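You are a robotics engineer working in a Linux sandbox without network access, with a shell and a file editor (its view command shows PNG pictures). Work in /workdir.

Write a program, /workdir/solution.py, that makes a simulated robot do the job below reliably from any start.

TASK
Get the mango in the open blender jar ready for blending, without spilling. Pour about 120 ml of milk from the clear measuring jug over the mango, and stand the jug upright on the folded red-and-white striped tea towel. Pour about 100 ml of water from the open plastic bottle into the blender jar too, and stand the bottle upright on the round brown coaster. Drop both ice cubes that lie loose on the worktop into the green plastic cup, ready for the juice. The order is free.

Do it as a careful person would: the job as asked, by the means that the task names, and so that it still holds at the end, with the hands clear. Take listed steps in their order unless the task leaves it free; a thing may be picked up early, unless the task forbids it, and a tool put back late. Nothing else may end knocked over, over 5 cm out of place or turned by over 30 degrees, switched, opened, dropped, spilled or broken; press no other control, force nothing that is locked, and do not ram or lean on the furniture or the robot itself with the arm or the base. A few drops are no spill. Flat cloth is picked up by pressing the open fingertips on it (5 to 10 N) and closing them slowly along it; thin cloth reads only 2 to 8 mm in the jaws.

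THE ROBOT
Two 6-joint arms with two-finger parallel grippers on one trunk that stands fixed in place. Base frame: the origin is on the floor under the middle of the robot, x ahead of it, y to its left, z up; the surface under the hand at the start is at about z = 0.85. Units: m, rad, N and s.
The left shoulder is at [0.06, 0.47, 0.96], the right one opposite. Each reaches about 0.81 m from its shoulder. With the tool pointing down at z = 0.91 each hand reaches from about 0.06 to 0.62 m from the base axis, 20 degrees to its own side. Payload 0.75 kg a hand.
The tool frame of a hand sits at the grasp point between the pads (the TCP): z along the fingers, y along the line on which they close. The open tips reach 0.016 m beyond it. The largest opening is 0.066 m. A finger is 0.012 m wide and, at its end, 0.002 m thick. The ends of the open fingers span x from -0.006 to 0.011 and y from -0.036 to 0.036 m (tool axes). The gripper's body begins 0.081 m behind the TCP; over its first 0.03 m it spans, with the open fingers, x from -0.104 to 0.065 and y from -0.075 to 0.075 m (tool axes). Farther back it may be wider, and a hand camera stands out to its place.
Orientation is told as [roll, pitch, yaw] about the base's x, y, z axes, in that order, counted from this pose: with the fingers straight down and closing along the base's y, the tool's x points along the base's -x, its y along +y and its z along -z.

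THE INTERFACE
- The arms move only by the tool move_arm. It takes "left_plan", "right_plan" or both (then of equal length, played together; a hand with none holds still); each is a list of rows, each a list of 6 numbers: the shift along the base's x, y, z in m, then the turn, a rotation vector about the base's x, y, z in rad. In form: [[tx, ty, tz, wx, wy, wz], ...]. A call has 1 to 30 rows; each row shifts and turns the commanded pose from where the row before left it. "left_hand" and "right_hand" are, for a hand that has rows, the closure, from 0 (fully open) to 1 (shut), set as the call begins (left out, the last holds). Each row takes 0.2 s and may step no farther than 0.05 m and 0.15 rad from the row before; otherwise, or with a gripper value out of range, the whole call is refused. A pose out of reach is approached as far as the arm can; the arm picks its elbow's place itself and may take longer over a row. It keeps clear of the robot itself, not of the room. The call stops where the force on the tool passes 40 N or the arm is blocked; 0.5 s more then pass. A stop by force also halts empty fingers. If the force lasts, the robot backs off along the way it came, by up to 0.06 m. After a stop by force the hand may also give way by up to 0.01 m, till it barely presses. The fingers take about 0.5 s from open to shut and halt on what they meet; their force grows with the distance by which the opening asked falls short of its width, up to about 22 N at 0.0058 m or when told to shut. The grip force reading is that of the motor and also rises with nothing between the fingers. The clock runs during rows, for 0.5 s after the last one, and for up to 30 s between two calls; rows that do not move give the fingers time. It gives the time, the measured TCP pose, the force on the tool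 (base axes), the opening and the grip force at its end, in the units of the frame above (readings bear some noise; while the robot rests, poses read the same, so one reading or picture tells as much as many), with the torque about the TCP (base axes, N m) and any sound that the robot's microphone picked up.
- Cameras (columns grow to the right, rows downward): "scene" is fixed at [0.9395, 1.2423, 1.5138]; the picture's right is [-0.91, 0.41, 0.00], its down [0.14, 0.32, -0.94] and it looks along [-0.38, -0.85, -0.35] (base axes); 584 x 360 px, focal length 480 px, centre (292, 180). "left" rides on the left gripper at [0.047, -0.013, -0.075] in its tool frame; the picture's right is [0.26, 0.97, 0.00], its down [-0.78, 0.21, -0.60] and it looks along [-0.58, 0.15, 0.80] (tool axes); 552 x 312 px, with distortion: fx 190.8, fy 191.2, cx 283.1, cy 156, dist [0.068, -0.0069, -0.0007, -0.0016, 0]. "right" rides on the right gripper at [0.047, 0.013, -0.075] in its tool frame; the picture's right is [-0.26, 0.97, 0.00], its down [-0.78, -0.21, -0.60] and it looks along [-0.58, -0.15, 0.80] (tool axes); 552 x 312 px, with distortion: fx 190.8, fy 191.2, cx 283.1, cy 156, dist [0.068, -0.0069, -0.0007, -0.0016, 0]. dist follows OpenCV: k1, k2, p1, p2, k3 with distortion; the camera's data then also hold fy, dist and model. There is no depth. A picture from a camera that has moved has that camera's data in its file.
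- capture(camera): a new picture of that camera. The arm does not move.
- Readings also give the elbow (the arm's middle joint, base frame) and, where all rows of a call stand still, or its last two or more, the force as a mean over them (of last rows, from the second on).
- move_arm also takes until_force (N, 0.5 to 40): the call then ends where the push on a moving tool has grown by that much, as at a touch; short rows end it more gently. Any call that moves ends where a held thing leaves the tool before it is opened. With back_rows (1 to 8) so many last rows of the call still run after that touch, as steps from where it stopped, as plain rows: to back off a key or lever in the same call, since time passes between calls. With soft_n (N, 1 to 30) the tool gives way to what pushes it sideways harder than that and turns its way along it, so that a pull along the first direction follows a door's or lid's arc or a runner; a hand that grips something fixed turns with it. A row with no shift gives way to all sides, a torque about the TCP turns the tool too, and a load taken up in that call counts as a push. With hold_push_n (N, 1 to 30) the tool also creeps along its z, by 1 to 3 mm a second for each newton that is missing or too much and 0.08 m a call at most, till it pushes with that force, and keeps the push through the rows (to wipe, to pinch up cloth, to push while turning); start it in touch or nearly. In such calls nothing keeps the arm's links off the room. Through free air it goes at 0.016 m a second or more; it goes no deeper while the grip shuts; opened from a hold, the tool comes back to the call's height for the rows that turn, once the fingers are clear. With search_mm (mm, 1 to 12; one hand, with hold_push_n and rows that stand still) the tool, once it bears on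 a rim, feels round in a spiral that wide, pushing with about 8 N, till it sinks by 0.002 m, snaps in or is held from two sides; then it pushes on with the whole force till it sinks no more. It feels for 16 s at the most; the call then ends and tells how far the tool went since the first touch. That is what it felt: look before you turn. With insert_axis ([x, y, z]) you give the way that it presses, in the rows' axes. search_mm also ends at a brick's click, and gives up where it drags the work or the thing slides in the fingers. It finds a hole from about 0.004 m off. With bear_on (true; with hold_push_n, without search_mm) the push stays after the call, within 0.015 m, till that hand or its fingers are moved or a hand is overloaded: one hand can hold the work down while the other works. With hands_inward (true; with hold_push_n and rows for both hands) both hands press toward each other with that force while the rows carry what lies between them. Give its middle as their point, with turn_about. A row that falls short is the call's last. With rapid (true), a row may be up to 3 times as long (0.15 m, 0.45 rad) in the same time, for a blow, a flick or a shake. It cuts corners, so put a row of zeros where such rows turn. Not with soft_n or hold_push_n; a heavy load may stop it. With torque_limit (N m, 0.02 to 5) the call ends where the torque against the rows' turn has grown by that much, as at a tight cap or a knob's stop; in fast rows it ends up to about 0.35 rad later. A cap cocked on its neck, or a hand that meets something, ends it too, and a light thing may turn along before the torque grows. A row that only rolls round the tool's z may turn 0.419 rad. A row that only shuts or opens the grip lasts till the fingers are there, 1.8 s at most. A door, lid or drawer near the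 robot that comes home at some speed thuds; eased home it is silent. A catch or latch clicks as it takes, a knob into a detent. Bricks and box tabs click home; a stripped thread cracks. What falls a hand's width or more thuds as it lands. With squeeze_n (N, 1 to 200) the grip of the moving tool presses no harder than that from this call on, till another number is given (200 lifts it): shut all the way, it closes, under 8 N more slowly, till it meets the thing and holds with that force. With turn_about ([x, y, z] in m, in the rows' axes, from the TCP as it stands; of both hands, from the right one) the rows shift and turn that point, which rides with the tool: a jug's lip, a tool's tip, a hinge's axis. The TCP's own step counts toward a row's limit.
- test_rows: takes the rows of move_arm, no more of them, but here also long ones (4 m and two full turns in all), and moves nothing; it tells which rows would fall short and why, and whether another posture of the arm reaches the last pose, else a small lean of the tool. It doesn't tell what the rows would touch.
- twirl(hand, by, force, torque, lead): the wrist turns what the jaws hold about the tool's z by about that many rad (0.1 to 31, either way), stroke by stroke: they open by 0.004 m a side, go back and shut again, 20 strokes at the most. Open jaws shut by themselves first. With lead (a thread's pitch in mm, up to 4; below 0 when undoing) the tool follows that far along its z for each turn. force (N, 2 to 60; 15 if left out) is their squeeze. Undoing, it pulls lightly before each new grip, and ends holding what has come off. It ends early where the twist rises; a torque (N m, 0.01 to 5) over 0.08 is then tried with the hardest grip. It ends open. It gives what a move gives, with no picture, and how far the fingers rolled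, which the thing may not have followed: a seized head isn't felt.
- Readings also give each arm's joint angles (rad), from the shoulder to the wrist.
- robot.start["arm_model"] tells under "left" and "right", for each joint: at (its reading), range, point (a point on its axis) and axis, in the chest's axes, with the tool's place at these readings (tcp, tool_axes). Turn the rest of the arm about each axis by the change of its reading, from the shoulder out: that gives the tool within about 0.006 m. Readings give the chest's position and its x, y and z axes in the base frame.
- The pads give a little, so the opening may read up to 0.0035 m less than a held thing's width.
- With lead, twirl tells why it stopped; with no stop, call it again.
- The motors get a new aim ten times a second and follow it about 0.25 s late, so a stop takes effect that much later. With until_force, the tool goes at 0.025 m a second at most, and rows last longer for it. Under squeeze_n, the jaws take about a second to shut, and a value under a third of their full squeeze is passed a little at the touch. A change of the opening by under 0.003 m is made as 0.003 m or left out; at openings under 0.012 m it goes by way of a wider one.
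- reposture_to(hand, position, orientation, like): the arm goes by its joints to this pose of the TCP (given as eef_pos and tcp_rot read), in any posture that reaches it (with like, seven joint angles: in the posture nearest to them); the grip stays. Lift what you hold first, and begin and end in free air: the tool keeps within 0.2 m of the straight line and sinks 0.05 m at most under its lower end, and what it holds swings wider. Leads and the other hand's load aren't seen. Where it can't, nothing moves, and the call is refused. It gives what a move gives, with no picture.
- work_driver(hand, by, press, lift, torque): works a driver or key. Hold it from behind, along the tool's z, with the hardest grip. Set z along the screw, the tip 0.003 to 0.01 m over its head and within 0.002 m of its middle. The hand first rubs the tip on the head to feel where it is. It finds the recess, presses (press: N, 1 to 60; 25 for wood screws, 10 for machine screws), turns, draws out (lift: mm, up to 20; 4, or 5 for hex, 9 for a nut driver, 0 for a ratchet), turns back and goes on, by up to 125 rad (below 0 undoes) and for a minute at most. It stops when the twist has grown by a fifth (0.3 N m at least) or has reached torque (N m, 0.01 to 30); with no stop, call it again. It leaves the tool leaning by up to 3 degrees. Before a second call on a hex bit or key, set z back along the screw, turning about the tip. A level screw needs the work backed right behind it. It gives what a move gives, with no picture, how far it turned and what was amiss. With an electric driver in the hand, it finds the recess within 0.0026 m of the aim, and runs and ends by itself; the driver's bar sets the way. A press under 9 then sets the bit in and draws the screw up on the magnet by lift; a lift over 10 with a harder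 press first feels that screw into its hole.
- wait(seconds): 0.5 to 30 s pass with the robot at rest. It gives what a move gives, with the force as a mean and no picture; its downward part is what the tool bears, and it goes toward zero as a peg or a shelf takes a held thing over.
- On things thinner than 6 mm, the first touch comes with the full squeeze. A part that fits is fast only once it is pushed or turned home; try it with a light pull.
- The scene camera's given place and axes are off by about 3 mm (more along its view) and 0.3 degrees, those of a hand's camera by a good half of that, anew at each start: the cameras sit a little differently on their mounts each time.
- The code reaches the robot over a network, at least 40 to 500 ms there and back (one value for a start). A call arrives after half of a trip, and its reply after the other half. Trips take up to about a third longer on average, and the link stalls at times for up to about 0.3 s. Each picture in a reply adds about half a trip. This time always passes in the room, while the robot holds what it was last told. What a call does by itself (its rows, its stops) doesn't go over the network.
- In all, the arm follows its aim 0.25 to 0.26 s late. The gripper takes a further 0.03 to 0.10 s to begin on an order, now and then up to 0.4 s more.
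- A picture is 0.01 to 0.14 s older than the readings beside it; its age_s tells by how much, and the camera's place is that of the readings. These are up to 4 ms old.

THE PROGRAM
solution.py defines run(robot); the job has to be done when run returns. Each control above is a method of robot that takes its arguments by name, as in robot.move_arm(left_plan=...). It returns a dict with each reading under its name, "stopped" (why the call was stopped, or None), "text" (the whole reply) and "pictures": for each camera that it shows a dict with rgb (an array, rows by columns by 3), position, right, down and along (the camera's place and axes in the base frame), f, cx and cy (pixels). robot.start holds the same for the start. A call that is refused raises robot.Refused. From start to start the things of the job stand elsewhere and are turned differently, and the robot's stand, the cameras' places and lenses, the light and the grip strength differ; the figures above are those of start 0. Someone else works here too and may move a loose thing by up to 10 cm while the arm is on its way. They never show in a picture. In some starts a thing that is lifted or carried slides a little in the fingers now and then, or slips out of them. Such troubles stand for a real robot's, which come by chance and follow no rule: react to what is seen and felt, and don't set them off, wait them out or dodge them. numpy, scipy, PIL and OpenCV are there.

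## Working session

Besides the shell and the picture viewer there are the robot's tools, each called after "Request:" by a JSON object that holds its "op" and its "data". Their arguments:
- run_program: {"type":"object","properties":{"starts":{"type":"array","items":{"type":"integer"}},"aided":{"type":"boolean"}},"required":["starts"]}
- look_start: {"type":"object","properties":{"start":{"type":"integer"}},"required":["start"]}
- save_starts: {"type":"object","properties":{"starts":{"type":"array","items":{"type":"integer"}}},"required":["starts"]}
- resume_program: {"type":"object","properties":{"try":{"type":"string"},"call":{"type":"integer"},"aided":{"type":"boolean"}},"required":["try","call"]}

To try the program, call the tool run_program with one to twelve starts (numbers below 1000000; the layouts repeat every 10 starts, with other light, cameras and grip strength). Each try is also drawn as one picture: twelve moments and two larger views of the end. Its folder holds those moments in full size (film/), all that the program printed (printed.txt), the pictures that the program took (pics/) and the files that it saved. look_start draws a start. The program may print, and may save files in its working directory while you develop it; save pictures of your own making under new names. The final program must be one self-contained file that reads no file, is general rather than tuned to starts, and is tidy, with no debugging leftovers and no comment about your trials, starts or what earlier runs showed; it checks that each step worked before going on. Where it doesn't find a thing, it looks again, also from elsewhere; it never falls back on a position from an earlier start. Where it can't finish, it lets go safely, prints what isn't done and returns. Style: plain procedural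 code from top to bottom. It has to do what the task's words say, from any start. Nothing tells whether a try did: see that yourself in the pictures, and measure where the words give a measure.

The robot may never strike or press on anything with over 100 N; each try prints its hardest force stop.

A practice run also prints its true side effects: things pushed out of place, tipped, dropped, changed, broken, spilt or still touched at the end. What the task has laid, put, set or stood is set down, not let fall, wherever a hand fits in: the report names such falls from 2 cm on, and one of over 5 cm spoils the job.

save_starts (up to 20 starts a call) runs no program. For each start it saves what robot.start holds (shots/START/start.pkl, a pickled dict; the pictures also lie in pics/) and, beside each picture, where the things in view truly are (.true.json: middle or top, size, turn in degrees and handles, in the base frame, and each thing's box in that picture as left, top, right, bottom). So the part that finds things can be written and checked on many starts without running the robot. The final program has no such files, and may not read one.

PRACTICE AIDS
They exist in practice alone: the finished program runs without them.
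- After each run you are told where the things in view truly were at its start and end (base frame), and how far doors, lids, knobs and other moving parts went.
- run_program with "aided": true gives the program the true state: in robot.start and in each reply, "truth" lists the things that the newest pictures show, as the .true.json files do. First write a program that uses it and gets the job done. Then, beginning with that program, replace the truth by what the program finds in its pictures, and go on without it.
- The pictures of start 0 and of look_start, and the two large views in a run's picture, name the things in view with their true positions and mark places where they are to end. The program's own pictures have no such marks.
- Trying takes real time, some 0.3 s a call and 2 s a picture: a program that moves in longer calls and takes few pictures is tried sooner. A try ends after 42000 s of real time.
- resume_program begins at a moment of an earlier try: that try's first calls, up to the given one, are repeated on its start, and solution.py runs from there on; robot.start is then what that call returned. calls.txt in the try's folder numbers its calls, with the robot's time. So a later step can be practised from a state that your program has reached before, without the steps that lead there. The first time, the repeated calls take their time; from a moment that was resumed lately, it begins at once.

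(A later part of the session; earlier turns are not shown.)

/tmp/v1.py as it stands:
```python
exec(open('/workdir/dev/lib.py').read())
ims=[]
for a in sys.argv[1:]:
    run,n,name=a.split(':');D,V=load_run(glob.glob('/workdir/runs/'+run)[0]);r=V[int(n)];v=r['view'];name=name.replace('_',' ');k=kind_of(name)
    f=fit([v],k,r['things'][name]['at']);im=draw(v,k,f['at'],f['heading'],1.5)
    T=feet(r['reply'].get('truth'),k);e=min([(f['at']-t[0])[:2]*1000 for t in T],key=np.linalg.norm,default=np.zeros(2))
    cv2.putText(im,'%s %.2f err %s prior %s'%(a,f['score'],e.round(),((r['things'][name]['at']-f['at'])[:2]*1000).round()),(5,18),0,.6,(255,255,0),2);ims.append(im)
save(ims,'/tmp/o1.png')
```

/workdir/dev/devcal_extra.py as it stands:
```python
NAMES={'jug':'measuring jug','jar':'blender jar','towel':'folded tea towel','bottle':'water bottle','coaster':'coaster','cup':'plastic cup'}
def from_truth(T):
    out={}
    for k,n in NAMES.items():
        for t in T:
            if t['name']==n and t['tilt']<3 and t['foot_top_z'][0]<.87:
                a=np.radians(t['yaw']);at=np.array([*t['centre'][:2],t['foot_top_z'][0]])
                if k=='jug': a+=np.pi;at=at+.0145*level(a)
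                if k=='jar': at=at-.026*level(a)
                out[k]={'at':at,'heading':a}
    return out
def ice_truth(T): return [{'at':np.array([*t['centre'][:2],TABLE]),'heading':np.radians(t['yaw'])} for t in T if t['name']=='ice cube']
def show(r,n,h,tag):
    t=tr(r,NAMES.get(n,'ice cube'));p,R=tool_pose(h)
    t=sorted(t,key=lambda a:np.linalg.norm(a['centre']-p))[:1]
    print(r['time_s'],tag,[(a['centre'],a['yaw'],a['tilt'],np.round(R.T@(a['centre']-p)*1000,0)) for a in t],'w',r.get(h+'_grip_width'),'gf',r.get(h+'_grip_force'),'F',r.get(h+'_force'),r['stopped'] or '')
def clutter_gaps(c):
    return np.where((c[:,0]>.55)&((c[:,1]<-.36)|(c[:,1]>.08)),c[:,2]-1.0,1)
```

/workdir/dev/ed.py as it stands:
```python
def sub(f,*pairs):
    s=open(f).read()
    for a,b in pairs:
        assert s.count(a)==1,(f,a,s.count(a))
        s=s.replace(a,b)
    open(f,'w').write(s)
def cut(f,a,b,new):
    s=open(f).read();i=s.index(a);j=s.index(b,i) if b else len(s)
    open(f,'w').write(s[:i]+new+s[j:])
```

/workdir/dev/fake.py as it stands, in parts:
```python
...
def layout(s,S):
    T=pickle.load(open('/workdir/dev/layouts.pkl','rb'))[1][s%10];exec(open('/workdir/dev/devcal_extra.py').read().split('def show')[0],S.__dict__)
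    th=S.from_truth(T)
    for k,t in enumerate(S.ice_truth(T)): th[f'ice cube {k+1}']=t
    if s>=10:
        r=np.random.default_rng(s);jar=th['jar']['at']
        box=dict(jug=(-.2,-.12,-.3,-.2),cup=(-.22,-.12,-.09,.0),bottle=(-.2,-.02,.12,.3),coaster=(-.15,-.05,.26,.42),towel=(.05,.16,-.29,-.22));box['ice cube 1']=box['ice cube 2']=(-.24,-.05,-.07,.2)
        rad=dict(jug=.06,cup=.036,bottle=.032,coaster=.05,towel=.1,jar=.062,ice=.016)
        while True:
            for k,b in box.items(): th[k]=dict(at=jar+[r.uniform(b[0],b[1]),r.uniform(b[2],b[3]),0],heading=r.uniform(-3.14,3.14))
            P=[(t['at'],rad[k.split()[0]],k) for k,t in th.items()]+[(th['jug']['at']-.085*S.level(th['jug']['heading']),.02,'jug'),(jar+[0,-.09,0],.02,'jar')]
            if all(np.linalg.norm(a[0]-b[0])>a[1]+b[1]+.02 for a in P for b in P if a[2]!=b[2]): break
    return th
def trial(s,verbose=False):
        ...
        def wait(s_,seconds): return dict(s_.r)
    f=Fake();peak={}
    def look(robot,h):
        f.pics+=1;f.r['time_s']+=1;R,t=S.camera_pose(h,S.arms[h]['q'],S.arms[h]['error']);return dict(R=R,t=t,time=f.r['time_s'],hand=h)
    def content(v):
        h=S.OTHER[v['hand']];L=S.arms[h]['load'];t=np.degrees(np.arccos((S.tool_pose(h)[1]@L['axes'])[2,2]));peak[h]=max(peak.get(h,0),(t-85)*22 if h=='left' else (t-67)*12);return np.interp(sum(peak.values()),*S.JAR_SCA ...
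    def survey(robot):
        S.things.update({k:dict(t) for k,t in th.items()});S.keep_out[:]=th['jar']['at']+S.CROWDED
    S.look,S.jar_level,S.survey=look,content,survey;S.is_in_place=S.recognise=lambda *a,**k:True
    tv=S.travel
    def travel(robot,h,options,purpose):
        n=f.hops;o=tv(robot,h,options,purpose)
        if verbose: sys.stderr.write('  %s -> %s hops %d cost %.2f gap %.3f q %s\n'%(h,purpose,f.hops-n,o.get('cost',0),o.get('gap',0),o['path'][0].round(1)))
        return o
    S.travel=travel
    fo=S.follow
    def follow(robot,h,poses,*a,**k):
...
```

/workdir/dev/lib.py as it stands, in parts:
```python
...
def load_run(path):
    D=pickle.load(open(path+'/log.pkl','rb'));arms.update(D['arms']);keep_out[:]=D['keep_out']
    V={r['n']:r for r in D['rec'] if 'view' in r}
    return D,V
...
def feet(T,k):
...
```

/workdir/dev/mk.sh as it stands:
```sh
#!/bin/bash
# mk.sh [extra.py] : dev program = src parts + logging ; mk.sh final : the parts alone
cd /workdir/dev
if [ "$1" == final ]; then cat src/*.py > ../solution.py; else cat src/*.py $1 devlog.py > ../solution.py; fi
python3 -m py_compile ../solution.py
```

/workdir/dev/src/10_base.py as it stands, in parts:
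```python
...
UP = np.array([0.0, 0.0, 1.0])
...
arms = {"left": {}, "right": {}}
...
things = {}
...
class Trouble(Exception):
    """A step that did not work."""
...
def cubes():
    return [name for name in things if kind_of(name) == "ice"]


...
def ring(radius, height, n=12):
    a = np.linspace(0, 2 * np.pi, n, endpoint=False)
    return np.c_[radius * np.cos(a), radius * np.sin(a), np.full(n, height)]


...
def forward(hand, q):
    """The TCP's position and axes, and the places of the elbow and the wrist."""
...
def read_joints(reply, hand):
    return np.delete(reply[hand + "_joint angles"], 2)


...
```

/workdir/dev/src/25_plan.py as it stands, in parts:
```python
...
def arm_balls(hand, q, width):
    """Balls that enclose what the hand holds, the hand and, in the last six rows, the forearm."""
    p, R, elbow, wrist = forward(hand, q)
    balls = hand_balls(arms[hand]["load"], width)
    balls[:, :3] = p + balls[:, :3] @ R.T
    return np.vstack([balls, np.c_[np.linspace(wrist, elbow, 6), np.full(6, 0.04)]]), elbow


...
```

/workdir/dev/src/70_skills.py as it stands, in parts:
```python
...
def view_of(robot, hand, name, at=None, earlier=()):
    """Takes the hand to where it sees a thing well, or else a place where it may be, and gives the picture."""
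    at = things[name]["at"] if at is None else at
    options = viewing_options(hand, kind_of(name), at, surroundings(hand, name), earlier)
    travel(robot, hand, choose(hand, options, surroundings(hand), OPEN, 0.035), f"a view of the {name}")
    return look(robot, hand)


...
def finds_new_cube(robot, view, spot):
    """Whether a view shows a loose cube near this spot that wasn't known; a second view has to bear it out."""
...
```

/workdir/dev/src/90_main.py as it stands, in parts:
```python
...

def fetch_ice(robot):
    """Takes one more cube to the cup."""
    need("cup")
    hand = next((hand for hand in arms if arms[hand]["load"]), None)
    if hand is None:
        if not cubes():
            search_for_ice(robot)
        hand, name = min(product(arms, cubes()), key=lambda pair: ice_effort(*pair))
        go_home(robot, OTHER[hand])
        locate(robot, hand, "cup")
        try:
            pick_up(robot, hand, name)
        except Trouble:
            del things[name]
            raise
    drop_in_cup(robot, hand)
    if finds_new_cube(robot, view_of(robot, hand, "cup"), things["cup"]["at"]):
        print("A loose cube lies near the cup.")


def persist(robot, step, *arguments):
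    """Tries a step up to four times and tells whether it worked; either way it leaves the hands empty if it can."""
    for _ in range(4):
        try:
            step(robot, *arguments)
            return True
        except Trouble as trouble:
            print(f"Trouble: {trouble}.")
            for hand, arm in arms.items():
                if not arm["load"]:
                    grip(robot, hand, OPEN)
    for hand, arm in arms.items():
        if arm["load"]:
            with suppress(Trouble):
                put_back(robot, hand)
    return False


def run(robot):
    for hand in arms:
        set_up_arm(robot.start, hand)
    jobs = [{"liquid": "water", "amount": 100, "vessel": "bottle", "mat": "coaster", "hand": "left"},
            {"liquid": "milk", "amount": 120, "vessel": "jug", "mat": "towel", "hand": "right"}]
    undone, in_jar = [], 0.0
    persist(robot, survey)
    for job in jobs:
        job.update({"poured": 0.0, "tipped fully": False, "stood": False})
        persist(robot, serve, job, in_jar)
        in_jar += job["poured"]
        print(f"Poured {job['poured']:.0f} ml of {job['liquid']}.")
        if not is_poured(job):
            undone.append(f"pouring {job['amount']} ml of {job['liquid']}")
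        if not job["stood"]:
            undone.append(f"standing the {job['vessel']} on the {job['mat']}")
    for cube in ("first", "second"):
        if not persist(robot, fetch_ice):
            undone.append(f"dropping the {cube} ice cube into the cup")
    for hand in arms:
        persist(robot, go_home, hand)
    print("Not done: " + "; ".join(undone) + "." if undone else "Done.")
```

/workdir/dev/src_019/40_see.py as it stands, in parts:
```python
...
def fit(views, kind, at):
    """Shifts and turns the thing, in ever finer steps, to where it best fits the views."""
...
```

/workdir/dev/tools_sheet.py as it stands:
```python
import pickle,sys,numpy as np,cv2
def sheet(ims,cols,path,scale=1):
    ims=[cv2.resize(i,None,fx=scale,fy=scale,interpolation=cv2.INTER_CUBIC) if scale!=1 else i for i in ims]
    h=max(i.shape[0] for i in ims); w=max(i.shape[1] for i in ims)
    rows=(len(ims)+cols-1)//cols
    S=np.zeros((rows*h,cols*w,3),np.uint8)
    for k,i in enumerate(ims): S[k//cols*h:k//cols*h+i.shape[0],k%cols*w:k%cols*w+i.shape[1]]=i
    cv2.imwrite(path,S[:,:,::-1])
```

```bash
cd /workdir && export OMP_NUM_THREADS=1 OPENBLAS_NUM_THREADS=1 && cat > /tmp/e1.py <<'EOF'
import sys;sys.path.insert(0,'/workdir/dev')
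from ed import *
sub('/workdir/dev/src/90_main.py',('''def fetch_ice(robot):
    """Takes one more cube to the cup."""''','''def fetch_ice(robot, loose):
    """Takes one of so many loose cubes to the cup, and checks that it hasn't landed beside it."""'''),
('''    if finds_new_cube(robot, view_of(robot, hand, "cup"), things["cup"]["at"]):
        print("A loose cube lies near the cup.")
''','''    with suppress(Trouble):
        finds_new_cube(robot, view_of(robot, hand, "cup"), things["cup"]["at"])
    if len(cubes()) >= loose:
        raise Trouble("the ice cube missed the cup")
'''),
('''    for cube in ("first", "second"):
        if not persist(robot, fetch_ice):
            undone.append(f"dropping the {cube} ice cube into the cup")
''','''    loose = 2
    for _ in range(2):
        loose -= persist(robot, fetch_ice, loose)
    if loose:
        undone.append(f"dropping {loose} of the ice cubes into the cup")
'''))
sub('/workdir/dev/fake.py',('S.is_in_place=S.recognise=lambda *a,**k:True','S.is_in_place=S.recognise=lambda *a,**k:True;S.finds_new_cube=lambda *a:False'))
EOF
python3 /tmp/e1.py; time python3 dev/fake.py 0 10; dev/mk.sh
```

```text
0 jug [-0.17 -0.26] handle 98 hops 58 pics 62 t 8 
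1 jug [-0.2  -0.31] handle 84 hops 54 pics 62 t 10 
2 jug [-0.15 -0.25] handle 158 hops 56 pics 62 t 7 
3 jug [-0.17 -0.22] handle -31 hops 56 pics 62 t 8 
4 jug [-0.17 -0.25] handle 97 hops 52 pics 62 t 8 
5 jug [-0.14 -0.26] handle -40 hops 49 pics 62 t 10 
6 jug [-0.15 -0.21] handle 173 hops 54 pics 62 t 8 
7 jug [-0.17 -0.28] handle 130 hops 58 pics 62 t 8 
8 jug [-0.18 -0.3 ] handle -9 hops 54 pics 62 t 9 
9 jug [-0.14 -0.29] handle 124 hops 62 pics 62 t 8 
0 of 10 had trouble
real	0m44.557s
user	1m23.664s
sys	0m0.124s
```

Request:
{"op": "run_program", "data": {"starts": [21,25,22,23,20,24,26,27,28,29], "aided": true}}

```text
start 21: the program ran to its end; ended at 382 s after 281 calls; force stops 0; side effects: none; picture: runs/020_start21/film.png
truly, at the start (base frame, m): measuring jug middle [0.281, -0.243, 0.922], turned 84.0 degrees; blender jar middle [0.48, 0.026, 0.966], turned -90.0 degrees; folded tea towel middle [0.629, -0.236, 0.858], turned -174.0 degrees; water bottle middle [0.368, 0.204, 0.956], turned -117.0 degrees; coaster middle [0.353, 0.357, 0.853], turned 163.0 degrees; plastic cup middle [0.26, 0.033, 0.9], turned -3.0 degrees; tea strainer middle [0.35, -0.45, 0.874], turned -90.0 degrees; drinking glass middle [0.54, -0.42, 0.912], turned -50.0 degrees; drinking glass middle [0.55, -0.55, 0.912], turned -30.0 degrees; spoon middle [0.29, 0.75, 0.859], turned -90.0 degrees; mango middle [0.618, 0.398, 0.883], turned -28.0 degrees; mango middle [0.65, 0.477, 0.884], turned -20.0 degrees
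truly, at the end (base frame, m): measuring jug middle [0.613, -0.224, 0.939], turned 142.0 degrees; blender jar middle [0.48, 0.026, 0.966], turned -90.0 degrees; folded tea towel middle [0.631, -0.239, 0.858], turned -173.0 degrees; water bottle middle [0.348, 0.35, 0.962], turned -57.0 degrees; coaster middle [0.353, 0.357, 0.853], turned 163.0 degrees; plastic cup middle [0.259, 0.035, 0.9], turned -2.0 degrees; ice cube middle [0.256, 0.025, 0.887], turned -73.0 degrees; tea strainer middle [0.35, -0.45, 0.874], turned -90.0 degrees; drinking glass middle [0.54, -0.42, 0.912], turned -50.0 degrees; drinking glass middle [0.55, -0.55, 0.912], turned -30.0 degrees; mango middle [0.618, 0.398, 0.883], turned -28.0 degrees; mango middle [0.65, 0.477, 0.884], turned -20.0 degrees
truly, parts that move: blender speed dial turns from 0 (shut) to 120 (open) degrees: 0 at the start, 0 to 0 on the way, 0 at the end; drive coupling turns from 0 (shut) to 360 (open) degrees: -0 at the start, -0 to -0 on the way, -0 at the end; pulse button slides from 0 (shut) to 3 (open) mm: -0 at the start, -0 to -0 on the way, -0 at the end; top counter drawer slides from 0 (shut) to 475 (open) mm: 0 at the start, 0 to 0 on the way, 0 at the end; safety pin slides from 0 (shut) to 5 (open) mm: -0 at the start, -0 to -0 on the way, -0 at the end; left counter cupboard door turns from 0 (shut) to 108 (open) degrees: 0 at the start, 0 to 0 on the way, 0 at the end
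Poured 101 ml of water.
Poured 119 ml of milk.
Done.

start 25: the program ran to its end; ended at 385 s after 277 calls; force stops 0; side effects: none; picture: runs/020_start25/film.png
truly, at the start (base frame, m): measuring jug middle [0.349, -0.271, 0.922], turned -40.0 degrees; blender jar middle [0.48, -0.024, 0.966], turned -90.0 degrees; folded tea towel middle [0.637, -0.223, 0.858], turned 90.0 degrees; water bottle middle [0.395, 0.132, 0.956], turned 179.0 degrees; coaster middle [0.383, 0.294, 0.853], turned 97.0 degrees; plastic cup middle [0.268, -0.092, 0.9], turned 55.0 degrees; ice cube middle [0.382, -0.035, 0.861], turned 164.0 degrees; tea strainer middle [0.35, -0.5, 0.874], turned -90.0 degrees; drinking glass middle [0.54, -0.47, 0.912], turned -50.0 degrees; spoon middle [0.29, 0.7, 0.859], turned -90.0 degrees; drinking glass middle [0.55, -0.6, 0.912], turned -30.0 degrees; mango middle [0.618, 0.348, 0.883], turned -28.0 degrees; mango middle [0.65, 0.427, 0.884], turned -20.0 degrees
truly, at the end (base frame, m): measuring jug middle [0.634, -0.243, 0.939], turned -107.0 degrees; blender jar middle [0.483, -0.025, 0.966], turned -88.0 degrees; folded tea towel middle [0.638, -0.222, 0.858], turned 90.0 degrees; water bottle middle [0.385, 0.297, 0.962], turned -111.0 degrees; coaster middle [0.383, 0.294, 0.853], turned 97.0 degrees; plastic cup middle [0.268, -0.093, 0.9], turned 55.0 degrees; tea strainer middle [0.35, -0.5, 0.874], turned -90.0 degrees; drinking glass middle [0.54, -0.47, 0.912], turned -50.0 degrees; spoon middle [0.29, 0.7, 0.859], turned -90.0 degrees; drinking glass middle [0.55, -0.6, 0.912], turned -30.0 degrees; mango middle [0.618, 0.348, 0.883], turned -28.0 degrees; mango middle [0.65, 0.427, 0.884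], turned -20.0 degrees
truly, parts that move: blender speed dial turns from 0 (shut) to 120 (open) degrees: 0 at the start, 0 to 0 on the way, 0 at the end; pulse button slides from 0 (shut) to 3 (open) mm: -0 at the start, -0 to -0 on the way, -0 at the end; drive coupling turns from 0 (shut) to 360 (open) degrees: -0 at the start, -0 to -0 on the way, -0 at the end; safety pin slides from 0 (shut) to 5 (open) mm: -0 at the start, -0 to -0 on the way, -0 at the end; left counter cupboard door turns from 0 (shut) to 108 (open) degrees: 0 at the start, 0 to 0 on the way, 0 at the end
Poured 102 ml of water.
Poured 121 ml of milk.
Done.

start 22: the program ran to its end; ended at 403 s after 301 calls; force stops 0; side effects: none; picture: runs/020_start22/film.png
truly, at the start (base frame, m): measuring jug middle [0.317, -0.246, 0.922], turned 158.0 degrees; blender jar middle [0.48, -0.024, 0.966], turned -90.0 degrees; folded tea towel middle [0.563, -0.227, 0.858], turned 100.0 degrees; water bottle middle [0.422, 0.174, 0.956], turned 18.0 degrees; coaster middle [0.334, 0.359, 0.853], turned -72.0 degrees; plastic cup middle [0.352, -0.067, 0.9], turned 172.0 degrees; tea strainer middle [0.35, -0.5, 0.874], turned -90.0 degrees; drinking glass middle [0.54, -0.47, 0.912], turned -50.0 degrees; spoon middle [0.29, 0.7, 0.859], turned -90.0 degrees; drinking glass middle [0.55, -0.6, 0.912], turned -30.0 degrees; mango middle [0.618, 0.348, 0.883], turned -28.0 degrees
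truly, at the end (base frame, m): measuring jug middle [0.549, -0.209, 0.939], turned 162.0 degrees; blender jar middle [0.48, -0.024, 0.966], turned -90.0 degrees; folded tea towel middle [0.57, -0.232, 0.858], turned 100.0 degrees; water bottle middle [0.334, 0.357, 0.962], turned -22.0 degrees; coaster middle [0.334, 0.359, 0.853], turned -72.0 degrees; plastic cup middle [0.352, -0.068, 0.9], turned 173.0 degrees; tea strainer middle [0.35, -0.5, 0.874], turned -90.0 degrees; drinking glass middle [0.54, -0.47, 0.912], turned -50.0 degrees; drinking glass middle [0.55, -0.6, 0.912], turned -30.0 degrees; mango middle [0.618, 0.348, 0.883], turned -28.0 degrees
truly, parts that move: blender speed dial turns from 0 (shut) to 120 (open) degrees: 0 at the start, 0 to 0 on the way, 0 at the end; drive coupling turns from 0 (shut) to 360 (open) degrees: -0 at the start, -0 to -0 on the way, -0 at the end; pulse button slides from 0 (shut) to 3 (open) mm: -0 at the start, -0 to -0 on the way, -0 at the end; safety pin slides from 0 (shut) to 5 (open) mm: -0 at the start, -0 to -0 on the way, -0 at the end; left counter cupboard door turns from 0 (shut) to 108 (open) degrees: 0 at the start, 0 to 0 on the way, 0 at the end
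Poured 99 ml of water.
Poured 117 ml of milk.
Done.

start 23: the program ran to its end; ended at 425 s after 285 calls; force stops 0; side effects: none; picture: runs/020_start23/film.png
truly, at the start (base frame, m): measuring jug middle [0.322, -0.177, 0.922], turned -31.0 degrees; blender jar middle [0.48, 0.026, 0.966], turned -90.0 degrees; folded tea towel middle [0.636, -0.227, 0.858], turned -28.0 degrees; water bottle middle [0.413, 0.212, 0.956], turned 171.0 degrees; coaster middle [0.401, 0.352, 0.853], turned -44.0 degrees; plastic cup middle [0.263, 0.0, 0.9], turned 11.0 degrees; tea strainer middle [0.35, -0.45, 0.874], turned -90.0 degrees; drinking glass middle [0.54, -0.42, 0.912], turned -50.0 degrees; drinking glass middle [0.55, -0.55, 0.912], turned -30.0 degrees; spoon middle [0.29, 0.75, 0.859], turned -90.0 degrees; mango middle [0.618, 0.398, 0.883], turned -28.0 degrees; mango middle [0.65, 0.477, 0.884], turned -20.0 degrees
truly, at the end (base frame, m): measuring jug middle [0.628, -0.241, 0.939], turned -118.0 degrees; blender jar middle [0.48, 0.026, 0.966], turned -90.0 degrees; folded tea towel middle [0.637, -0.223, 0.858], turned -28.0 degrees; water bottle middle [0.404, 0.357, 0.962], turned -99.0 degrees; coaster middle [0.401, 0.352, 0.853], turned -44.0 degrees; plastic cup middle [0.263, 0.003, 0.9], turned 11.0 degrees; tea strainer middle [0.35, -0.45, 0.874], turned -90.0 degrees; drinking glass middle [0.54, -0.42, 0.912], turned -50.0 degrees; drinking glass middle [0.55, -0.55, 0.912], turned -30.0 degrees; mango middle [0.618, 0.398, 0.883], turned -28.0 degrees
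truly, parts that move: blender speed dial turns from 0 (shut) to 120 (open) degrees: 0 at the start, 0 to 0 on the way, 0 at the end; pulse button slides from 0 (shut) to 3 (open) mm: -0 at the start, -0 to -0 on the way, -0 at the end; drive coupling turns from 0 (shut) to 360 (open) degrees: -0 at the start, -0 to -0 on the way, -0 at the end; safety pin slides from 0 (shut) to 5 (open) mm: -0 at the start, -0 to -0 on the way, -0 at the end
Poured 106 ml of water.
Poured 121 ml of milk.
Done.

start 20: the program ran to its end; ended at 516 s after 292 calls; force stops 0; side effects: none; picture: runs/020_start20/film.png
truly, at the start (base frame, m): measuring jug middle [0.304, -0.139, 0.922], turned 98.0 degrees; blender jar middle [0.48, 0.076, 0.966], turned -90.0 degrees; folded tea towel middle [0.611, -0.185, 0.858], turned 92.0 degrees; water bottle middle [0.462, 0.243, 0.956], turned 5.0 degrees; coaster middle [0.423, 0.491, 0.853], turned 80.0 degrees; plastic cup middle [0.305, 0.044, 0.9], turned 18.0 degrees; tea strainer middle [0.35, -0.4, 0.874], turned -90.0 degrees; drinking glass middle [0.55, -0.5, 0.912], turned -30.0 degrees; drinking glass middle [0.54, -0.37, 0.912], turned -50.0 degrees; spoon middle [0.29, 0.8, 0.859], turned -90.0 degrees; mango middle [0.618, 0.448, 0.883], turned -28.0 degrees; mango piece middle [0.485, 0.12, 0.989], turned -16.0 degrees; mango piece middle [0.456, 0.115, 0.952], turned -101.0 degrees
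truly, at the end (base frame, m): measuring jug middle [0.603, -0.162, 0.939], turned 142.0 degrees; blender jar middle [0.48, 0.076, 0.966], turned -90.0 degrees; folded tea towel middle [0.613, -0.188, 0.858], turned 93.0 degrees; water bottle middle [0.426, 0.487, 0.962], turned 115.0 degrees; coaster middle [0.423, 0.491, 0.853], turned 80.0 degrees; plastic cup middle [0.305, 0.044, 0.9], turned 18.0 degrees; tea strainer middle [0.35, -0.4, 0.874], turned -90.0 degrees; drinking glass middle [0.55, -0.5, 0.912], turned -30.0 degrees; drinking glass middle [0.54, -0.37, 0.912], turned -50.0 degrees; mango middle [0.618, 0.448, 0.883], turned -28.0 degrees; mango piece middle [0.485, 0.12, 0.989], turned -15.0 degrees
truly, parts that move: blender speed dial turns from 0 (shut) to 120 (open) degrees: 0 at the start, 0 to 0 on the way, 0 at the end; drive coupling turns from 0 (shut) to 360 (open) degrees: -0 at the start, -0 to -0 on the way, -0 at the end; pulse button slides from 0 (shut) to 3 (open) mm: -0 at the start, -0 to -0 on the way, -0 at the end; top counter drawer slides from 0 (shut) to 475 (open) mm: 0 at the start, 0 to 0 on the way, 0 at the end; safety pin slides from 0 (shut) to 5 (open) mm: -0 at the start, -0 to -0 on the way, -0 at the end; left counter cupboard door turns from 0 (shut) to 108 (open) degrees: 0 at the start, 0 to 0 on the way, 0 at the end
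Poured 100 ml of water.
Poured 121 ml of milk.
Done.

start 24: the program ran to its end; ended at 429 s after 293 calls; force stops 0; side effects: none; picture: runs/020_start24/film.png
truly, at the start (base frame, m): measuring jug middle [0.358, -0.237, 0.922], turned 97.0 degrees; blender jar middle [0.53, -0.024, 0.966], turned -90.0 degrees; folded tea towel middle [0.583, -0.259, 0.858], turned 158.0 degrees; water bottle middle [0.446, 0.186, 0.956], turned 44.0 degrees; coaster middle [0.377, 0.353, 0.853], turned 87.0 degrees; plastic cup middle [0.334, -0.065, 0.9], turned 106.0 degrees; ice cube middle [0.293, 0.191, 0.861], turned 111.0 degrees; tea strainer middle [0.4, -0.5, 0.874], turned -90.0 degrees; spoon middle [0.34, 0.7, 0.859], turned -90.0 degrees; drinking glass middle [0.59, -0.47, 0.912], turned -50.0 degrees; drinking glass middle [0.6, -0.6, 0.912], turned -30.0 degrees
truly, at the end (base frame, m): measuring jug middle [0.554, -0.248, 0.939], turned 161.0 degrees; blender jar middle [0.53, -0.024, 0.966], turned -90.0 degrees; folded tea towel middle [0.589, -0.265, 0.858], turned 159.0 degrees; water bottle middle [0.379, 0.362, 0.962], turned 132.0 degrees; coaster middle [0.377, 0.353, 0.853], turned 87.0 degrees; plastic cup middle [0.333, -0.065, 0.9], turned 106.0 degrees; tea strainer middle [0.4, -0.5, 0.874], turned -90.0 degrees; drinking glass middle [0.59, -0.47, 0.912], turned -50.0 degrees; drinking glass middle [0.6, -0.6, 0.912], turned -30.0 degrees
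truly, parts that move: blender speed dial turns from 0 (shut) to 120 (open) degrees: 0 at the start, 0 to 0 on the way, 0 at the end; drive coupling turns from 0 (shut) to 360 (open) degrees: -0 at the start, -0 to -0 on the way, -0 at the end; pulse button slides from 0 (shut) to 3 (open) mm: -0 at the start, -0 to -0 on the way, -0 at the end; left counter cupboard door turns from 0 (shut) to 108 (open) degrees: 0 at the start, 0 to 0 on the way, 0 at the end
Poured 99 ml of water.
Poured 119 ml of milk.
Done.

start 26: the program ran to its end; ended at 436 s after 275 calls; force stops 0; side effects: none; picture: runs/020_start26/film.png
truly, at the start (base frame, m): measuring jug middle [0.367, -0.157, 0.922], turned 173.0 degrees; blender jar middle [0.53, 0.026, 0.966], turned -90.0 degrees; folded tea towel middle [0.689, -0.245, 0.858], turned 175.0 degrees; water bottle middle [0.359, 0.315, 0.956], turned 171.0 degrees; coaster middle [0.47, 0.32, 0.853], turned -90.0 degrees; ice cube middle [0.32, 0.214, 0.861], turned -107.0 degrees; plastic cup middle [0.341, 0.027, 0.9], turned -77.0 degrees; ice cube middle [0.405, 0.213, 0.861], turned 173.0 degrees; tea strainer middle [0.4, -0.45, 0.874], turned -90.0 degrees; drinking glass middle [0.59, -0.42, 0.912], turned -50.0 degrees; spoon middle [0.34, 0.75, 0.859], turned -90.0 degrees; drinking glass middle [0.6, -0.55, 0.912], turned -30.0 degrees
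truly, at the end (base frame, m): measuring jug middle [0.687, -0.221, 0.939], turned 92.0 degrees; blender jar middle [0.53, 0.026, 0.966], turned -90.0 degrees; folded tea towel middle [0.69, -0.248, 0.858], turned 175.0 degrees; water bottle middle [0.473, 0.323, 0.962], turned 150.0 degrees; coaster middle [0.47, 0.32, 0.853], turned -90.0 degrees; ice cube middle [0.344, 0.016, 0.865], turned -77.0 degrees; plastic cup middle [0.341, 0.027, 0.9], turned -77.0 degrees; tea strainer middle [0.4, -0.45, 0.874], turned -90.0 degrees; drinking glass middle [0.59, -0.42, 0.912], turned -50.0 degrees; drinking glass middle [0.6, -0.55, 0.912], turned -30.0 degrees
truly, parts that move: blender speed dial turns from 0 (shut) to 120 (open) degrees: 0 at the start, 0 to 0 on the way, 0 at the end; drive coupling turns from 0 (shut) to 360 (open) degrees: -0 at the start, -0 to -0 on the way, -0 at the end; pulse button slides from 0 (shut) to 3 (open) mm: -0 at the start, -0 to -0 on the way, -0 at the end; safety pin slides from 0 (shut) to 5 (open) mm: -0 at the start, -0 to -0 on the way, -0 at the end
Poured 97 ml of water.
Poured 121 ml of milk.
Done.

start 27: the program ran to its end; ended at 388 s after 298 calls; force stops 0; side effects: none; picture: runs/020_start27/film.png
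truly, at the start (base frame, m): measuring jug middle [0.352, -0.216, 0.922], turned 131.0 degrees; blender jar middle [0.53, 0.026, 0.966], turned -90.0 degrees; folded tea towel middle [0.661, -0.212, 0.858], turned 98.0 degrees; water bottle middle [0.338, 0.222, 0.956], turned -136.0 degrees; coaster middle [0.413, 0.404, 0.853], turned 92.0 degrees; ice cube middle [0.359, 0.084, 0.861], turned 13.0 degrees; plastic cup middle [0.392, -0.016, 0.9], turned -178.0 degrees; tea strainer middle [0.4, -0.45, 0.874], turned -90.0 degrees; spoon middle [0.34, 0.75, 0.859], turned -90.0 degrees; drinking glass middle [0.59, -0.42, 0.912], turned -50.0 degrees; drinking glass middle [0.6, -0.55, 0.912], turned -30.0 degrees
truly, at the end (base frame, m): measuring jug middle [0.643, -0.195, 0.939], turned 151.0 degrees; blender jar middle [0.53, 0.026, 0.966], turned -90.0 degrees; folded tea towel middle [0.663, -0.215, 0.858], turned 99.0 degrees; water bottle middle [0.41, 0.396, 0.962], turned -72.0 degrees; coaster middle [0.413, 0.404, 0.853], turned 92.0 degrees; ice cube middle [0.39, -0.026, 0.865], turned 77.0 degrees; plastic cup middle [0.392, -0.015, 0.9], turned -179.0 degrees; tea strainer middle [0.4, -0.45, 0.874], turned -90.0 degrees; drinking glass middle [0.59, -0.42, 0.912], turned -50.0 degrees; drinking glass middle [0.6, -0.55, 0.912], turned -30.0 degrees
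truly, parts that move: blender speed dial turns from 0 (shut) to 120 (open) degrees: 0 at the start, 0 to 0 on the way, 0 at the end; drive coupling turns from 0 (shut) to 360 (open) degrees: -0 at the start, -0 to -0 on the way, -0 at the end; pulse button slides from 0 (shut) to 3 (open) mm: -0 at the start, -0 to -0 on the way, -0 at the end; top counter drawer slides from 0 (shut) to 475 (open) mm: 0 at the start, 0 to 0 on the way, 0 at the end; left counter cupboard door turns from 0 (shut) to 108 (open) degrees: 0 at the start, 0 to 0 on the way, 0 at the end
Poured 105 ml of water.
Poured 119 ml of milk.
Done.

start 28: the program ran to its end; ended at 391 s after 283 calls; force stops 0; side effects: none; picture: runs/020_start28/film.png
truly, at the start (base frame, m): measuring jug middle [0.313, -0.346, 0.922], turned -9.0 degrees; blender jar middle [0.48, -0.074, 0.966], turned -90.0 degrees; folded tea towel middle [0.613, -0.318, 0.858], turned -159.0 degrees; water bottle middle [0.391, 0.158, 0.956], turned 136.0 degrees; coaster middle [0.408, 0.344, 0.853], turned -21.0 degrees; plastic cup middle [0.319, -0.079, 0.9], turned -109.0 degrees; tea strainer middle [0.35, -0.55, 0.874], turned -90.0 degrees; spoon middle [0.29, 0.65, 0.859], turned -90.0 degrees; drinking glass middle [0.54, -0.52, 0.912], turned -50.0 degrees; drinking glass middle [0.55, -0.65, 0.912], turned -30.0 degrees; mango piece middle [0.586, 0.649, 0.867], turned -60.0 degrees
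truly, at the end (base frame, m): measuring jug middle [0.591, -0.334, 0.939], turned -122.0 degrees; blender jar middle [0.48, -0.074, 0.966], turned -90.0 degrees; folded tea towel middle [0.615, -0.312, 0.858], turned -159.0 degrees; water bottle middle [0.411, 0.347, 0.962], turned -144.0 degrees; coaster middle [0.408, 0.344, 0.853], turned -21.0 degrees; plastic cup middle [0.316, -0.079, 0.9], turned -107.0 degrees; tea strainer middle [0.35, -0.55, 0.874], turned -90.0 degrees; drinking glass middle [0.54, -0.52, 0.912], turned -50.0 degrees; drinking glass middle [0.55, -0.65, 0.912], turned -30.0 degrees
truly, parts that move: blender speed dial turns from 0 (shut) to 120 (open) degrees: 0 at the start, 0 to 0 on the way, 0 at the end; pulse button slides from 0 (shut) to 3 (open) mm: -0 at the start, -0 to -0 on the way, -0 at the end; drive coupling turns from 0 (shut) to 360 (open) degrees: -0 at the start, -0 to -0 on the way, -0 at the end; top counter drawer slides from 0 (shut) to 475 (open) mm: 0 at the start, 0 to 0 on the way, 0 at the end
Poured 95 ml of water.
Poured 122 ml of milk.
Done.

start 29: the program ran to its end; ended at 490 s after 292 calls; force stops 0; side effects: none; picture: runs/020_start29/film.png
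truly, at the start (base frame, m): measuring jug middle [0.328, -0.222, 0.922], turned 124.0 degrees; blender jar middle [0.48, 0.026, 0.966], turned -90.0 degrees; folded tea towel middle [0.567, -0.239, 0.858], turned -94.0 degrees; water bottle middle [0.283, 0.34, 0.956], turned -97.0 degrees; coaster middle [0.417, 0.383, 0.853], turned 173.0 degrees; ice cube middle [0.348, 0.246, 0.861], turned 176.0 degrees; plastic cup middle [0.287, 0.022, 0.9], turned 137.0 degrees; ice cube middle [0.379, 0.197, 0.861], turned 45.0 degrees; tea strainer middle [0.35, -0.45, 0.874], turned -90.0 degrees; drinking glass middle [0.54, -0.42, 0.912], turned -50.0 degrees; drinking glass middle [0.55, -0.55, 0.912], turned -30.0 degrees; spoon middle [0.29, 0.75, 0.859], turned -90.0 degrees; mango middle [0.618, 0.398, 0.883], turned -28.0 degrees; mango middle [0.65, 0.477, 0.884], turned -20.0 degrees
truly, at the end (base frame, m): measuring jug middle [0.561, -0.227, 0.939], turned 102.0 degrees; blender jar middle [0.48, 0.026, 0.966], turned -90.0 degrees; folded tea towel middle [0.564, -0.251, 0.858], turned -93.0 degrees; water bottle middle [0.417, 0.387, 0.962], turned -68.0 degrees; coaster middle [0.417, 0.383, 0.853], turned 173.0 degrees; plastic cup middle [0.286, 0.022, 0.9], turned 136.0 degrees; ice cube middle [0.297, 0.019, 0.887], turned -4.0 degrees; tea strainer middle [0.35, -0.45, 0.874], turned -90.0 degrees; drinking glass middle [0.54, -0.42, 0.912], turned -50.0 degrees; drinking glass middle [0.55, -0.55, 0.912], turned -30.0 degrees; spoon middle [0.29, 0.75, 0.859], turned -90.0 degrees; mango middle [0.618, 0.398, 0.883], turned -28.0 degrees
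truly, parts that move: blender speed dial turns from 0 (shut) to 120 (open) degrees: 0 at the start, 0 to 0 on the way, 0 at the end; pulse button slides from 0 (shut) to 3 (open) mm: -0 at the start, -0 to -0 on the way, -0 at the end; drive coupling turns from 0 (shut) to 360 (open) degrees: -0 at the start, -0 to -0 on the way, -0 at the end; safety pin slides from 0 (shut) to 5 (open) mm: -0 at the start, -0 to -0 on the way, -0 at the end
Poured 103 ml of water.
Poured 120 ml of milk.
Done.
```

```bash
cd /workdir
cp -r dev/src dev/src_020; cat > dev/anom.sh <<'EOF'
#!/bin/bash
# anom.sh runprefix : unusual lines in the logs
for d in /workdir/runs/$1*; do echo "== $(basename $d) $(tail -1 $d/log.txt)"; grep -E "TROUBLE|REFUSED|STOPPED|TRUE MOVE|SOUND|place\? .* False|recognise .* False|touch False|Traceback" $d/log.txt | cut -c1-${2:-150}; grep -E "grip (left|right) 0 " $d/log.txt | awk '{printf "%s:%s ", $1, $7}'; echo; grep "TRUE ICE" $d/log.txt | awk '{printf "%s:%s%s%s ", $1,$5,$6,$7}'; echo; done
EOF
chmod +x dev/anom.sh; dev/anom.sh 020 130
```

```text
== 020_start20 292  515.7 end cpu 46
 50  101.1 REFUSED reposture_to it found no way there; nothing moved
44:0.0545 138:0.0088 234:0.0224 269:0.0224 
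4:[0.285,0.258,0.861] 10:[0.246,0.216,0.861] 246:[0.298,0.039,0.865] 280:[0.294,0.049,0.887] 
== 020_start21 281  382.1 end cpu 45
44:0.0532 139:0.009 229:0.0224 261:0.0224 
10:[0.243,0.132,0.861] 12:[0.348,0.081,0.861] 241:[0.26,0.038,0.865] 271:[0.262,0.031,0.865] 271:[0.256,0.025,0.887] 
== 020_start22 301  402.6 end cpu 43
 50   81.2 REFUSED reposture_to it found no way there; nothing moved
 94  136.6 REFUSED reposture_to it found no way there; nothing moved
 95  136.6 REFUSED reposture_to it found no way there; nothing moved
 98  139.3 REFUSED reposture_to it found no way there; nothing moved
228  308.2 recognise ice cube 2 1 False [err -24 -26 36deg] of 0.46[err -0 -1 10deg] 0.64[err -19 58 21deg] 0.65[err -55 -0 37deg]
46:0.055 142:0.0094 238:0.0223 278:0.0223 
4:[0.276,0.18,0.861] 10:[0.241,0.09,0.861] 252:[0.359,-0.06,0.866] 278:[0.28,0.18,0.861] 291:[0.349,-0.078,0.865] 
== 020_start23 285  425.0 end cpu 46
 48   84.8 REFUSED reposture_to it found no way there; nothing moved
126  196.8 recognise jug 1 False [err -5 1 19deg] of 0.85[err -5 1] 0.85[err -5 1] 0.30[err 5 -3] 0.10[err -116 -6]
145  224.7 REFUSED reposture_to it found no way there; nothing moved
43:0.055 139:0.0095 232:0.0224 262:0.0222 
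8:[0.433,0.141,0.861] 12:[0.286,0.089,0.861] 232:[0.283,0.09,0.861] 243:[0.259,-0.004,0.865] 262:[0.439,0.13,0.864] 275:[0.273,0.009,0.865] 275:[0.255,-0.005,0.865] 
== 020_start24 293  428.7 end cpu 44
 52   88.7 REFUSED reposture_to it found no way there; nothing moved
143  223.0 REFUSED reposture_to it found no way there; nothing moved
46:0.0551 137:0.0093 233:0.0223 266:0.0223 
1:[0.293,0.191,0.861] 12:[0.3,0.104,0.861] 233:[0.308,0.108,0.861] 245:[0.343,-0.062,0.865] 279:[0.333,-0.067,0.887] 
== 020_start25 277  385.4 end cpu 45
43:0.0542 136:0.0096 227:0.0223 257:0.0223 
1:[0.382,-0.035,0.861] 12:[0.249,0.07,0.861] 237:[0.267,-0.085,0.865] 268:[0.264,-0.081,0.866] 268:[0.27,-0.103,0.871] 
== 020_start26 275  435.5 end cpu 43
197  318.8 TRUE MOVE measuring jug [0.687, -0.219, 0.944] 90.0 -> [0.687, -0.221, 0.939] 92.0 0
42:0.0541 135:0.0092 214:0.0224 251:0.0224 
1:[0.32,0.214,0.861] 1:[0.405,0.213,0.861] 226:[0.343,0.019,0.865] 264:[0.344,0.016,0.865] 264:[0.338,0.038,0.865] 
== 020_start27 298  388.4 end cpu 44
43:0.0541 137:0.0094 240:0.0224 274:0.0224 
1:[0.359,0.084,0.861] 12:[0.315,-0.015,0.861] 252:[0.384,-0.019,0.865] 288:[0.394,-0.004,0.865] 297:[0.39,-0.026,0.865] 
== 020_start28 283  390.9 end cpu 44
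243  335.5 TRUE MOVE plastic cup [0.318, -0.079, 0.9] -109.0 -> [0.316, -0.076, 0.902] -109.0 4
244  337.3 TRUE MOVE plastic cup [0.316, -0.076, 0.902] -109.0 -> [0.318, -0.079, 0.9] -110.0 0
44:0.0549 136:0.0092 231:0.0224 263:0.0224 
12:[0.285,0.077,0.861] 14:[0.268,0.129,0.861] 231:[0.263,0.129,0.861] 243:[0.31,-0.079,0.867] 263:[0.281,0.074,0.861] 273:[0.322,-0.088,0.866] 
== 020_start29 292  489.9 end cpu 45
143  250.3 REFUSED reposture_to it found no way there; nothing moved
190  325.1 REFUSED reposture_to it found no way there; nothing moved
42:0.054 136:0.0092 236:0.0222 273:0.0222 
1:[0.348,0.246,0.861] 1:[0.379,0.197,0.861] 249:[0.286,0.018,0.865] 284:[0.286,0.021,0.865] 284:[0.297,0.019,0.887] 
```

```bash
cd /workdir && export OMP_NUM_THREADS=1 OPENBLAS_NUM_THREADS=1 && cat > /tmp/g6.py <<'EOF'
exec(open('/workdir/dev/lib.py').read())
for path in sorted(glob.glob('/workdir/runs/'+sys.argv[1]+'*/log.pkl')):
    D,V=load_run(path[:-8]);rec=D['rec'];o=path[-10:-8]
    for i,r in enumerate(rec):
        if r['args'].get('squeeze_n')==11:
            h='left' if 'left_plan' in r['args'] else 'right';n=max(k for k in V if k<r['n']);v=V[n]['view']
            p,R=forward(h,read_joints(rec[i-1]['reply'],h)+arms[h]['error'][:6])[:2]
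            name=min((k for k in V[n]['things'] if 'ice' in k),key=lambda k:np.linalg.norm(V[n]['things'][k]['at']-p));f=fit([v],'ice',V[n]['things'][name]['at'])
            a=[c[0] for c in feet(V[n]['reply']['truth'],'ice')];b=[c[0] for c in feet(r['reply']['truth'],'ice')]
            a=min(a,key=lambda c:np.linalg.norm(c-p));b=min(b,key=lambda c:np.linalg.norm(c-p),default=a*np.nan)
            p2=forward(h,read_joints(r['reply'],h)+arms[h]['error'][:6])[0]
            o+=' | %s moves %d cube-in-tool %s pushed %s zdir %.2f'%(h[0],r['n']-n,((f['at']+.011*UP-p)@R*1000).round(),((b-a)@R*1000).round(),R[2,2])
    print(o)
EOF
python3 /tmp/g6.py 020; python3 /tmp/v1.py 020_start22:228:ice_cube_2 020_start28:239:cup 2>&1 | tail -1; grep -n "cup" runs/020_start28/log.txt | cut -c1-140
```

```text
20 | l moves 4 cube-in-tool [ 1. -0. 11.] pushed [-1. -1.  0.] zdir -1.00 | l moves 6 cube-in-tool [ 1. -2. 10.] pushed [ 1. -0.  0.] zdir -1.00
21 | l moves 6 cube-in-tool [ 1. -1. 13.] pushed [ 0. -1. -0.] zdir -0.92 | l moves 6 cube-in-tool [ 2.  1. 10.] pushed [-2.  0.  1.] zdir -0.81
22 | r moves 6 cube-in-tool [ 1. -1. 12.] pushed [ 0.  1. -0.] zdir -0.98 | r moves 8 cube-in-tool [ 4. -2. 11.] pushed [-2. -3.  2.] zdir -0.67
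23 | l moves 5 cube-in-tool [ 3.  0. 11.] pushed [-1. -3.  0.] zdir -0.81 | l moves 5 cube-in-tool [ 7.  2. 16.] pushed [-10.  -2.   8.] zdir -0.79
24 | r moves 5 cube-in-tool [ 2. -0. 11.] pushed [-7.  1.  5.] zdir -0.81 | r moves 5 cube-in-tool [2. 0. 9.] pushed [-0. -1.  0.] zdir -0.67
25 | r moves 5 cube-in-tool [ 0.  0. 11.] pushed [-2.  1.  0.] zdir -0.98 | r moves 6 cube-in-tool [-1.  0. 10.] pushed [0. 0. 0.] zdir -0.98
26 | l moves 4 cube-in-tool [ 0.  2. 11.] pushed [0. 0. 0.] zdir -1.00 | l moves 8 cube-in-tool [ 1. -1. 12.] pushed [-0.  1. -0.] zdir -1.00
27 | l moves 6 cube-in-tool [ 2.  2. 11.] pushed [0. 0. 0.] zdir -0.91 | l moves 7 cube-in-tool [ 3.  1. 10.] pushed [0. 0. 0.] zdir -0.81
28 | l moves 6 cube-in-tool [ 1.  1. 10.] pushed [-1. -5.  0.] zdir -0.98 | l moves 5 cube-in-tool [ 0. -1. 11.] pushed [-5. -0. -0.] zdir -1.00
29 | l moves 5 cube-in-tool [ 1. -0. 10.] pushed [-1. -0.  0.] zdir -0.98 | l moves 5 cube-in-tool [ 0. -0. 11.] pushed [ 1.  1. -0.] zdir -1.00
KeyError: 239
7:      cup [ 0.311 -0.079] 0.58 [err -8 -0] 
96:220  305.3 left -> a view of the cup cost 0.55 gap 0.105 [ 1.2  0.1  1.5 -0.1  1.   0.2] cpu 0.0
97:221  305.3 recognise cup 1 True [err -9 1] of 0.67[err -9 1] 0.68[err -9 1] 0.68[err -9 1] 0.67[err -9 1]
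105:235  325.7 left -> the cup cost 0.55 gap 0.035 [ 1.1  0.4  1.3  0.2  0.9 -0.4] cpu 0.0
106:236  325.7 in place? cup True 0.39[err -8 -0] 0.39[err -7 -0] 0.16[err -11 -87] 0.39[err -8 0]
107:243  335.5 TRUE MOVE plastic cup [0.318, -0.079, 0.9] -109.0 -> [0.316, -0.076, 0.902] -109.0 4
110:244  337.3 TRUE MOVE plastic cup [0.316, -0.076, 0.902] -109.0 -> [0.318, -0.079, 0.9] -110.0 0
112:251  346.1 left -> a view of the cup cost 0.38 gap 0.089 [ 1.   0.2  1.5  0.2  1.1 -0.4] cpu 0.0
113:253  348.8 left -> a view of the cup cost 0.33 gap 0.089 [ 1.   0.2  1.5  0.2  1.1 -0.4] cpu 0.0
114:254  348.8 recognise cup 1 True [err -7 -4] of 0.21[no truth] 0.25[no truth] 0.16[no truth] 0.67[err -8 2] 0.67[err -7 2] 0.68[err -7 1]
122:267  370.1 left -> the cup cost 0.58 gap 0.030 [ 1.1  0.4  1.3  0.2  0.9 -0.4] cpu 0.0
123:268  370.1 in place? cup True 0.62[err -9 1] 0.61[err -9 1] 0.17[err -16 -84] 0.62[err -9 1]
127:280  387.7 left -> a view of the cup cost 0.38 gap 0.092 [ 1.   0.1  1.5  0.2  1.1 -0.4] cpu 0.0
```

```bash
cd /workdir && export OMP_NUM_THREADS=1 OPENBLAS_NUM_THREADS=1 && cat > /tmp/g7.py <<'EOF'
exec(open('/workdir/dev/lib.py').read())
for path in sorted(glob.glob('/workdir/runs/'+sys.argv[1]+'*/log.pkl')):
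    D,V=load_run(path[:-8]);rec=D['rec'];o=path[-10:-8]
    for i,r in enumerate(rec):
        for h in arms:
          if abs(r['args'].get(h+'_hand',0)-(1-.034/.066))<1e-3:
            n=max(k for k in V if k<r['n']);c=fit([V[n]['view']],'cup',V[n]['things']['cup']['at'])['at']
            q=read_joints(r['reply'],h)+arms[h]['error'][:6];arms[h]['load']=None;B=arm_balls(h,q,.034)[0][:-6];p,R=forward(h,q)[:2]
            g=cdist(B[:,:3],c+ring(.036,.1,72)).min(1)-B[:,3];t=[t['tilt'] for t in r['reply']['truth'] if t['name']=='plastic cup']
            o+=' | zdir %.2f tcp %s rim gap %.0f ball %d w %.3f tilt %s'%(R[2,2],((p-c)*1000).round(),g.min()*1000,g.argmin()%7,r['reply'][h+'_grip_width'],t)
    print(o)
D,V=load_run('/workdir/runs/020_start23');h='left'
for r in D['rec']:
    if 255<=r['n']<=264 and 'left_force' in r['reply']:
        q=read_joints(r['reply'],h)+arms[h]['error'][:6];p,R=forward(h,q)[:2];arms[h]['load']=None;B=arm_balls(h,q,.046)[0];z=B[:,2]-B[:,3]-.85
        print(r['n'],r['call'],p.round(3),R[:,2].round(2),q.round(2),r['reply']['left_force'],z.argmin(),z.min().round(3))
EOF
python3 /tmp/g7.py 020; python3 /tmp/v1.py 020_start22:228:ice_cube_2 020_start23:257:ice_cube_1 2>&1 | tail -1
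```

```text
20 | zdir -1.00 tcp [  1.  -1. 103.] rim gap 3 ball 1 w 0.034 tilt [0] | zdir -1.00 tcp [  3.   2. 101.] rim gap 0 ball 1 w 0.034 tilt [0]
21 | zdir -1.00 tcp [  2.  -3. 104.] rim gap 3 ball 1 w 0.034 tilt [0] | zdir -1.00 tcp [ -3.  -1. 102.] rim gap 2 ball 1 w 0.034 tilt [0]
22 | zdir -0.92 tcp [ -3.  -4. 102.] rim gap 0 ball 1 w 0.034 tilt [0] | zdir -0.91 tcp [  0.  -2. 104.] rim gap 1 ball 1 w 0.035 tilt [0]
23 | zdir -0.98 tcp [-2.  1. 98.] rim gap -0 ball 1 w 0.034 tilt [0] | zdir -0.98 tcp [ -3.  -3. 108.] rim gap 5 ball 1 w 0.034 tilt [0]
24 | zdir -1.00 tcp [  2.   5. 105.] rim gap 3 ball 1 w 0.035 tilt [0] | zdir -1.00 tcp [  2.   1. 102.] rim gap 2 ball 1 w 0.035 tilt [0]
25 | zdir -1.00 tcp [  0.  -2. 102.] rim gap 2 ball 1 w 0.035 tilt [0] | zdir -1.00 tcp [ -0.  -1. 100.] rim gap 2 ball 1 w 0.035 tilt [0]
26 | zdir -0.98 tcp [-4.  2. 98.] rim gap -2 ball 1 w 0.034 tilt [0] | zdir -0.98 tcp [  1.   1. 102.] rim gap 1 ball 1 w 0.034 tilt [0]
27 | zdir -0.91 tcp [  1.   1. 104.] rim gap 2 ball 1 w 0.034 tilt [0] | zdir -0.92 tcp [-4.  0. 99.] rim gap -2 ball 1 w 0.034 tilt [0]
28 | zdir -0.83 tcp [-4.  4. 98.] rim gap -4 ball 1 w 0.033 tilt [4] | zdir -0.83 tcp [-1.  3. 99.] rim gap -0 ball 1 w 0.033 tilt [0]
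29 | zdir -1.00 tcp [  1.   1. 101.] rim gap 2 ball 1 w 0.034 tilt [0] | zdir -1.00 tcp [  1.   1. 100.] rim gap 0 ball 1 w 0.034 tilt [0]
256 reposture_to [0.4   0.194 0.952] [ 0.21 -0.58 -0.79] [ 0.49  0.06  2.03  0.72  0.66 -0.8 ] [12.7, -7.3, -0.9] 0 0.08
258 move_arm [0.4   0.195 0.951] [ 0.22 -0.58 -0.79] [ 0.49  0.06  2.03  0.72  0.66 -0.8 ] [12.1, -6.5, -1.5] 0 0.078
259 move_arm [0.409 0.176 0.921] [ 0.23 -0.58 -0.78] [ 0.53  0.15  2.02  0.82  0.55 -0.88] [-10.0, 7.4, 2.1] 0 0.049
260 move_arm [0.413 0.174 0.911] [ 0.23 -0.58 -0.78] [ 0.53  0.18  2.02  0.84  0.54 -0.9 ] [-10.2, 8.4, 1.5] 0 0.039
261 move_arm [0.424 0.148 0.878] [ 0.22 -0.58 -0.79] [ 0.58  0.31  1.95  0.91  0.48 -0.96] [-9.3, 7.4, 4.0] 0 0.006
262 move_arm [0.424 0.147 0.878] [ 0.23 -0.58 -0.78] [ 0.58  0.32  1.95  0.91  0.47 -0.97] [-11.3, 7.5, 2.1] 0 0.006
263 move_arm [0.424 0.147 0.903] [ 0.21 -0.57 -0.8 ] [ 0.58  0.27  1.91  0.76  0.55 -0.79] [-2.4, 0.7, -9.7] 0 0.03
264 move_arm [0.424 0.146 0.918] [ 0.22 -0.58 -0.78] [ 0.58  0.24  1.91  0.76  0.56 -0.79] [1.6, -2.7, -6.5] 0 0.046
KeyError: 'ice cube 1'
```

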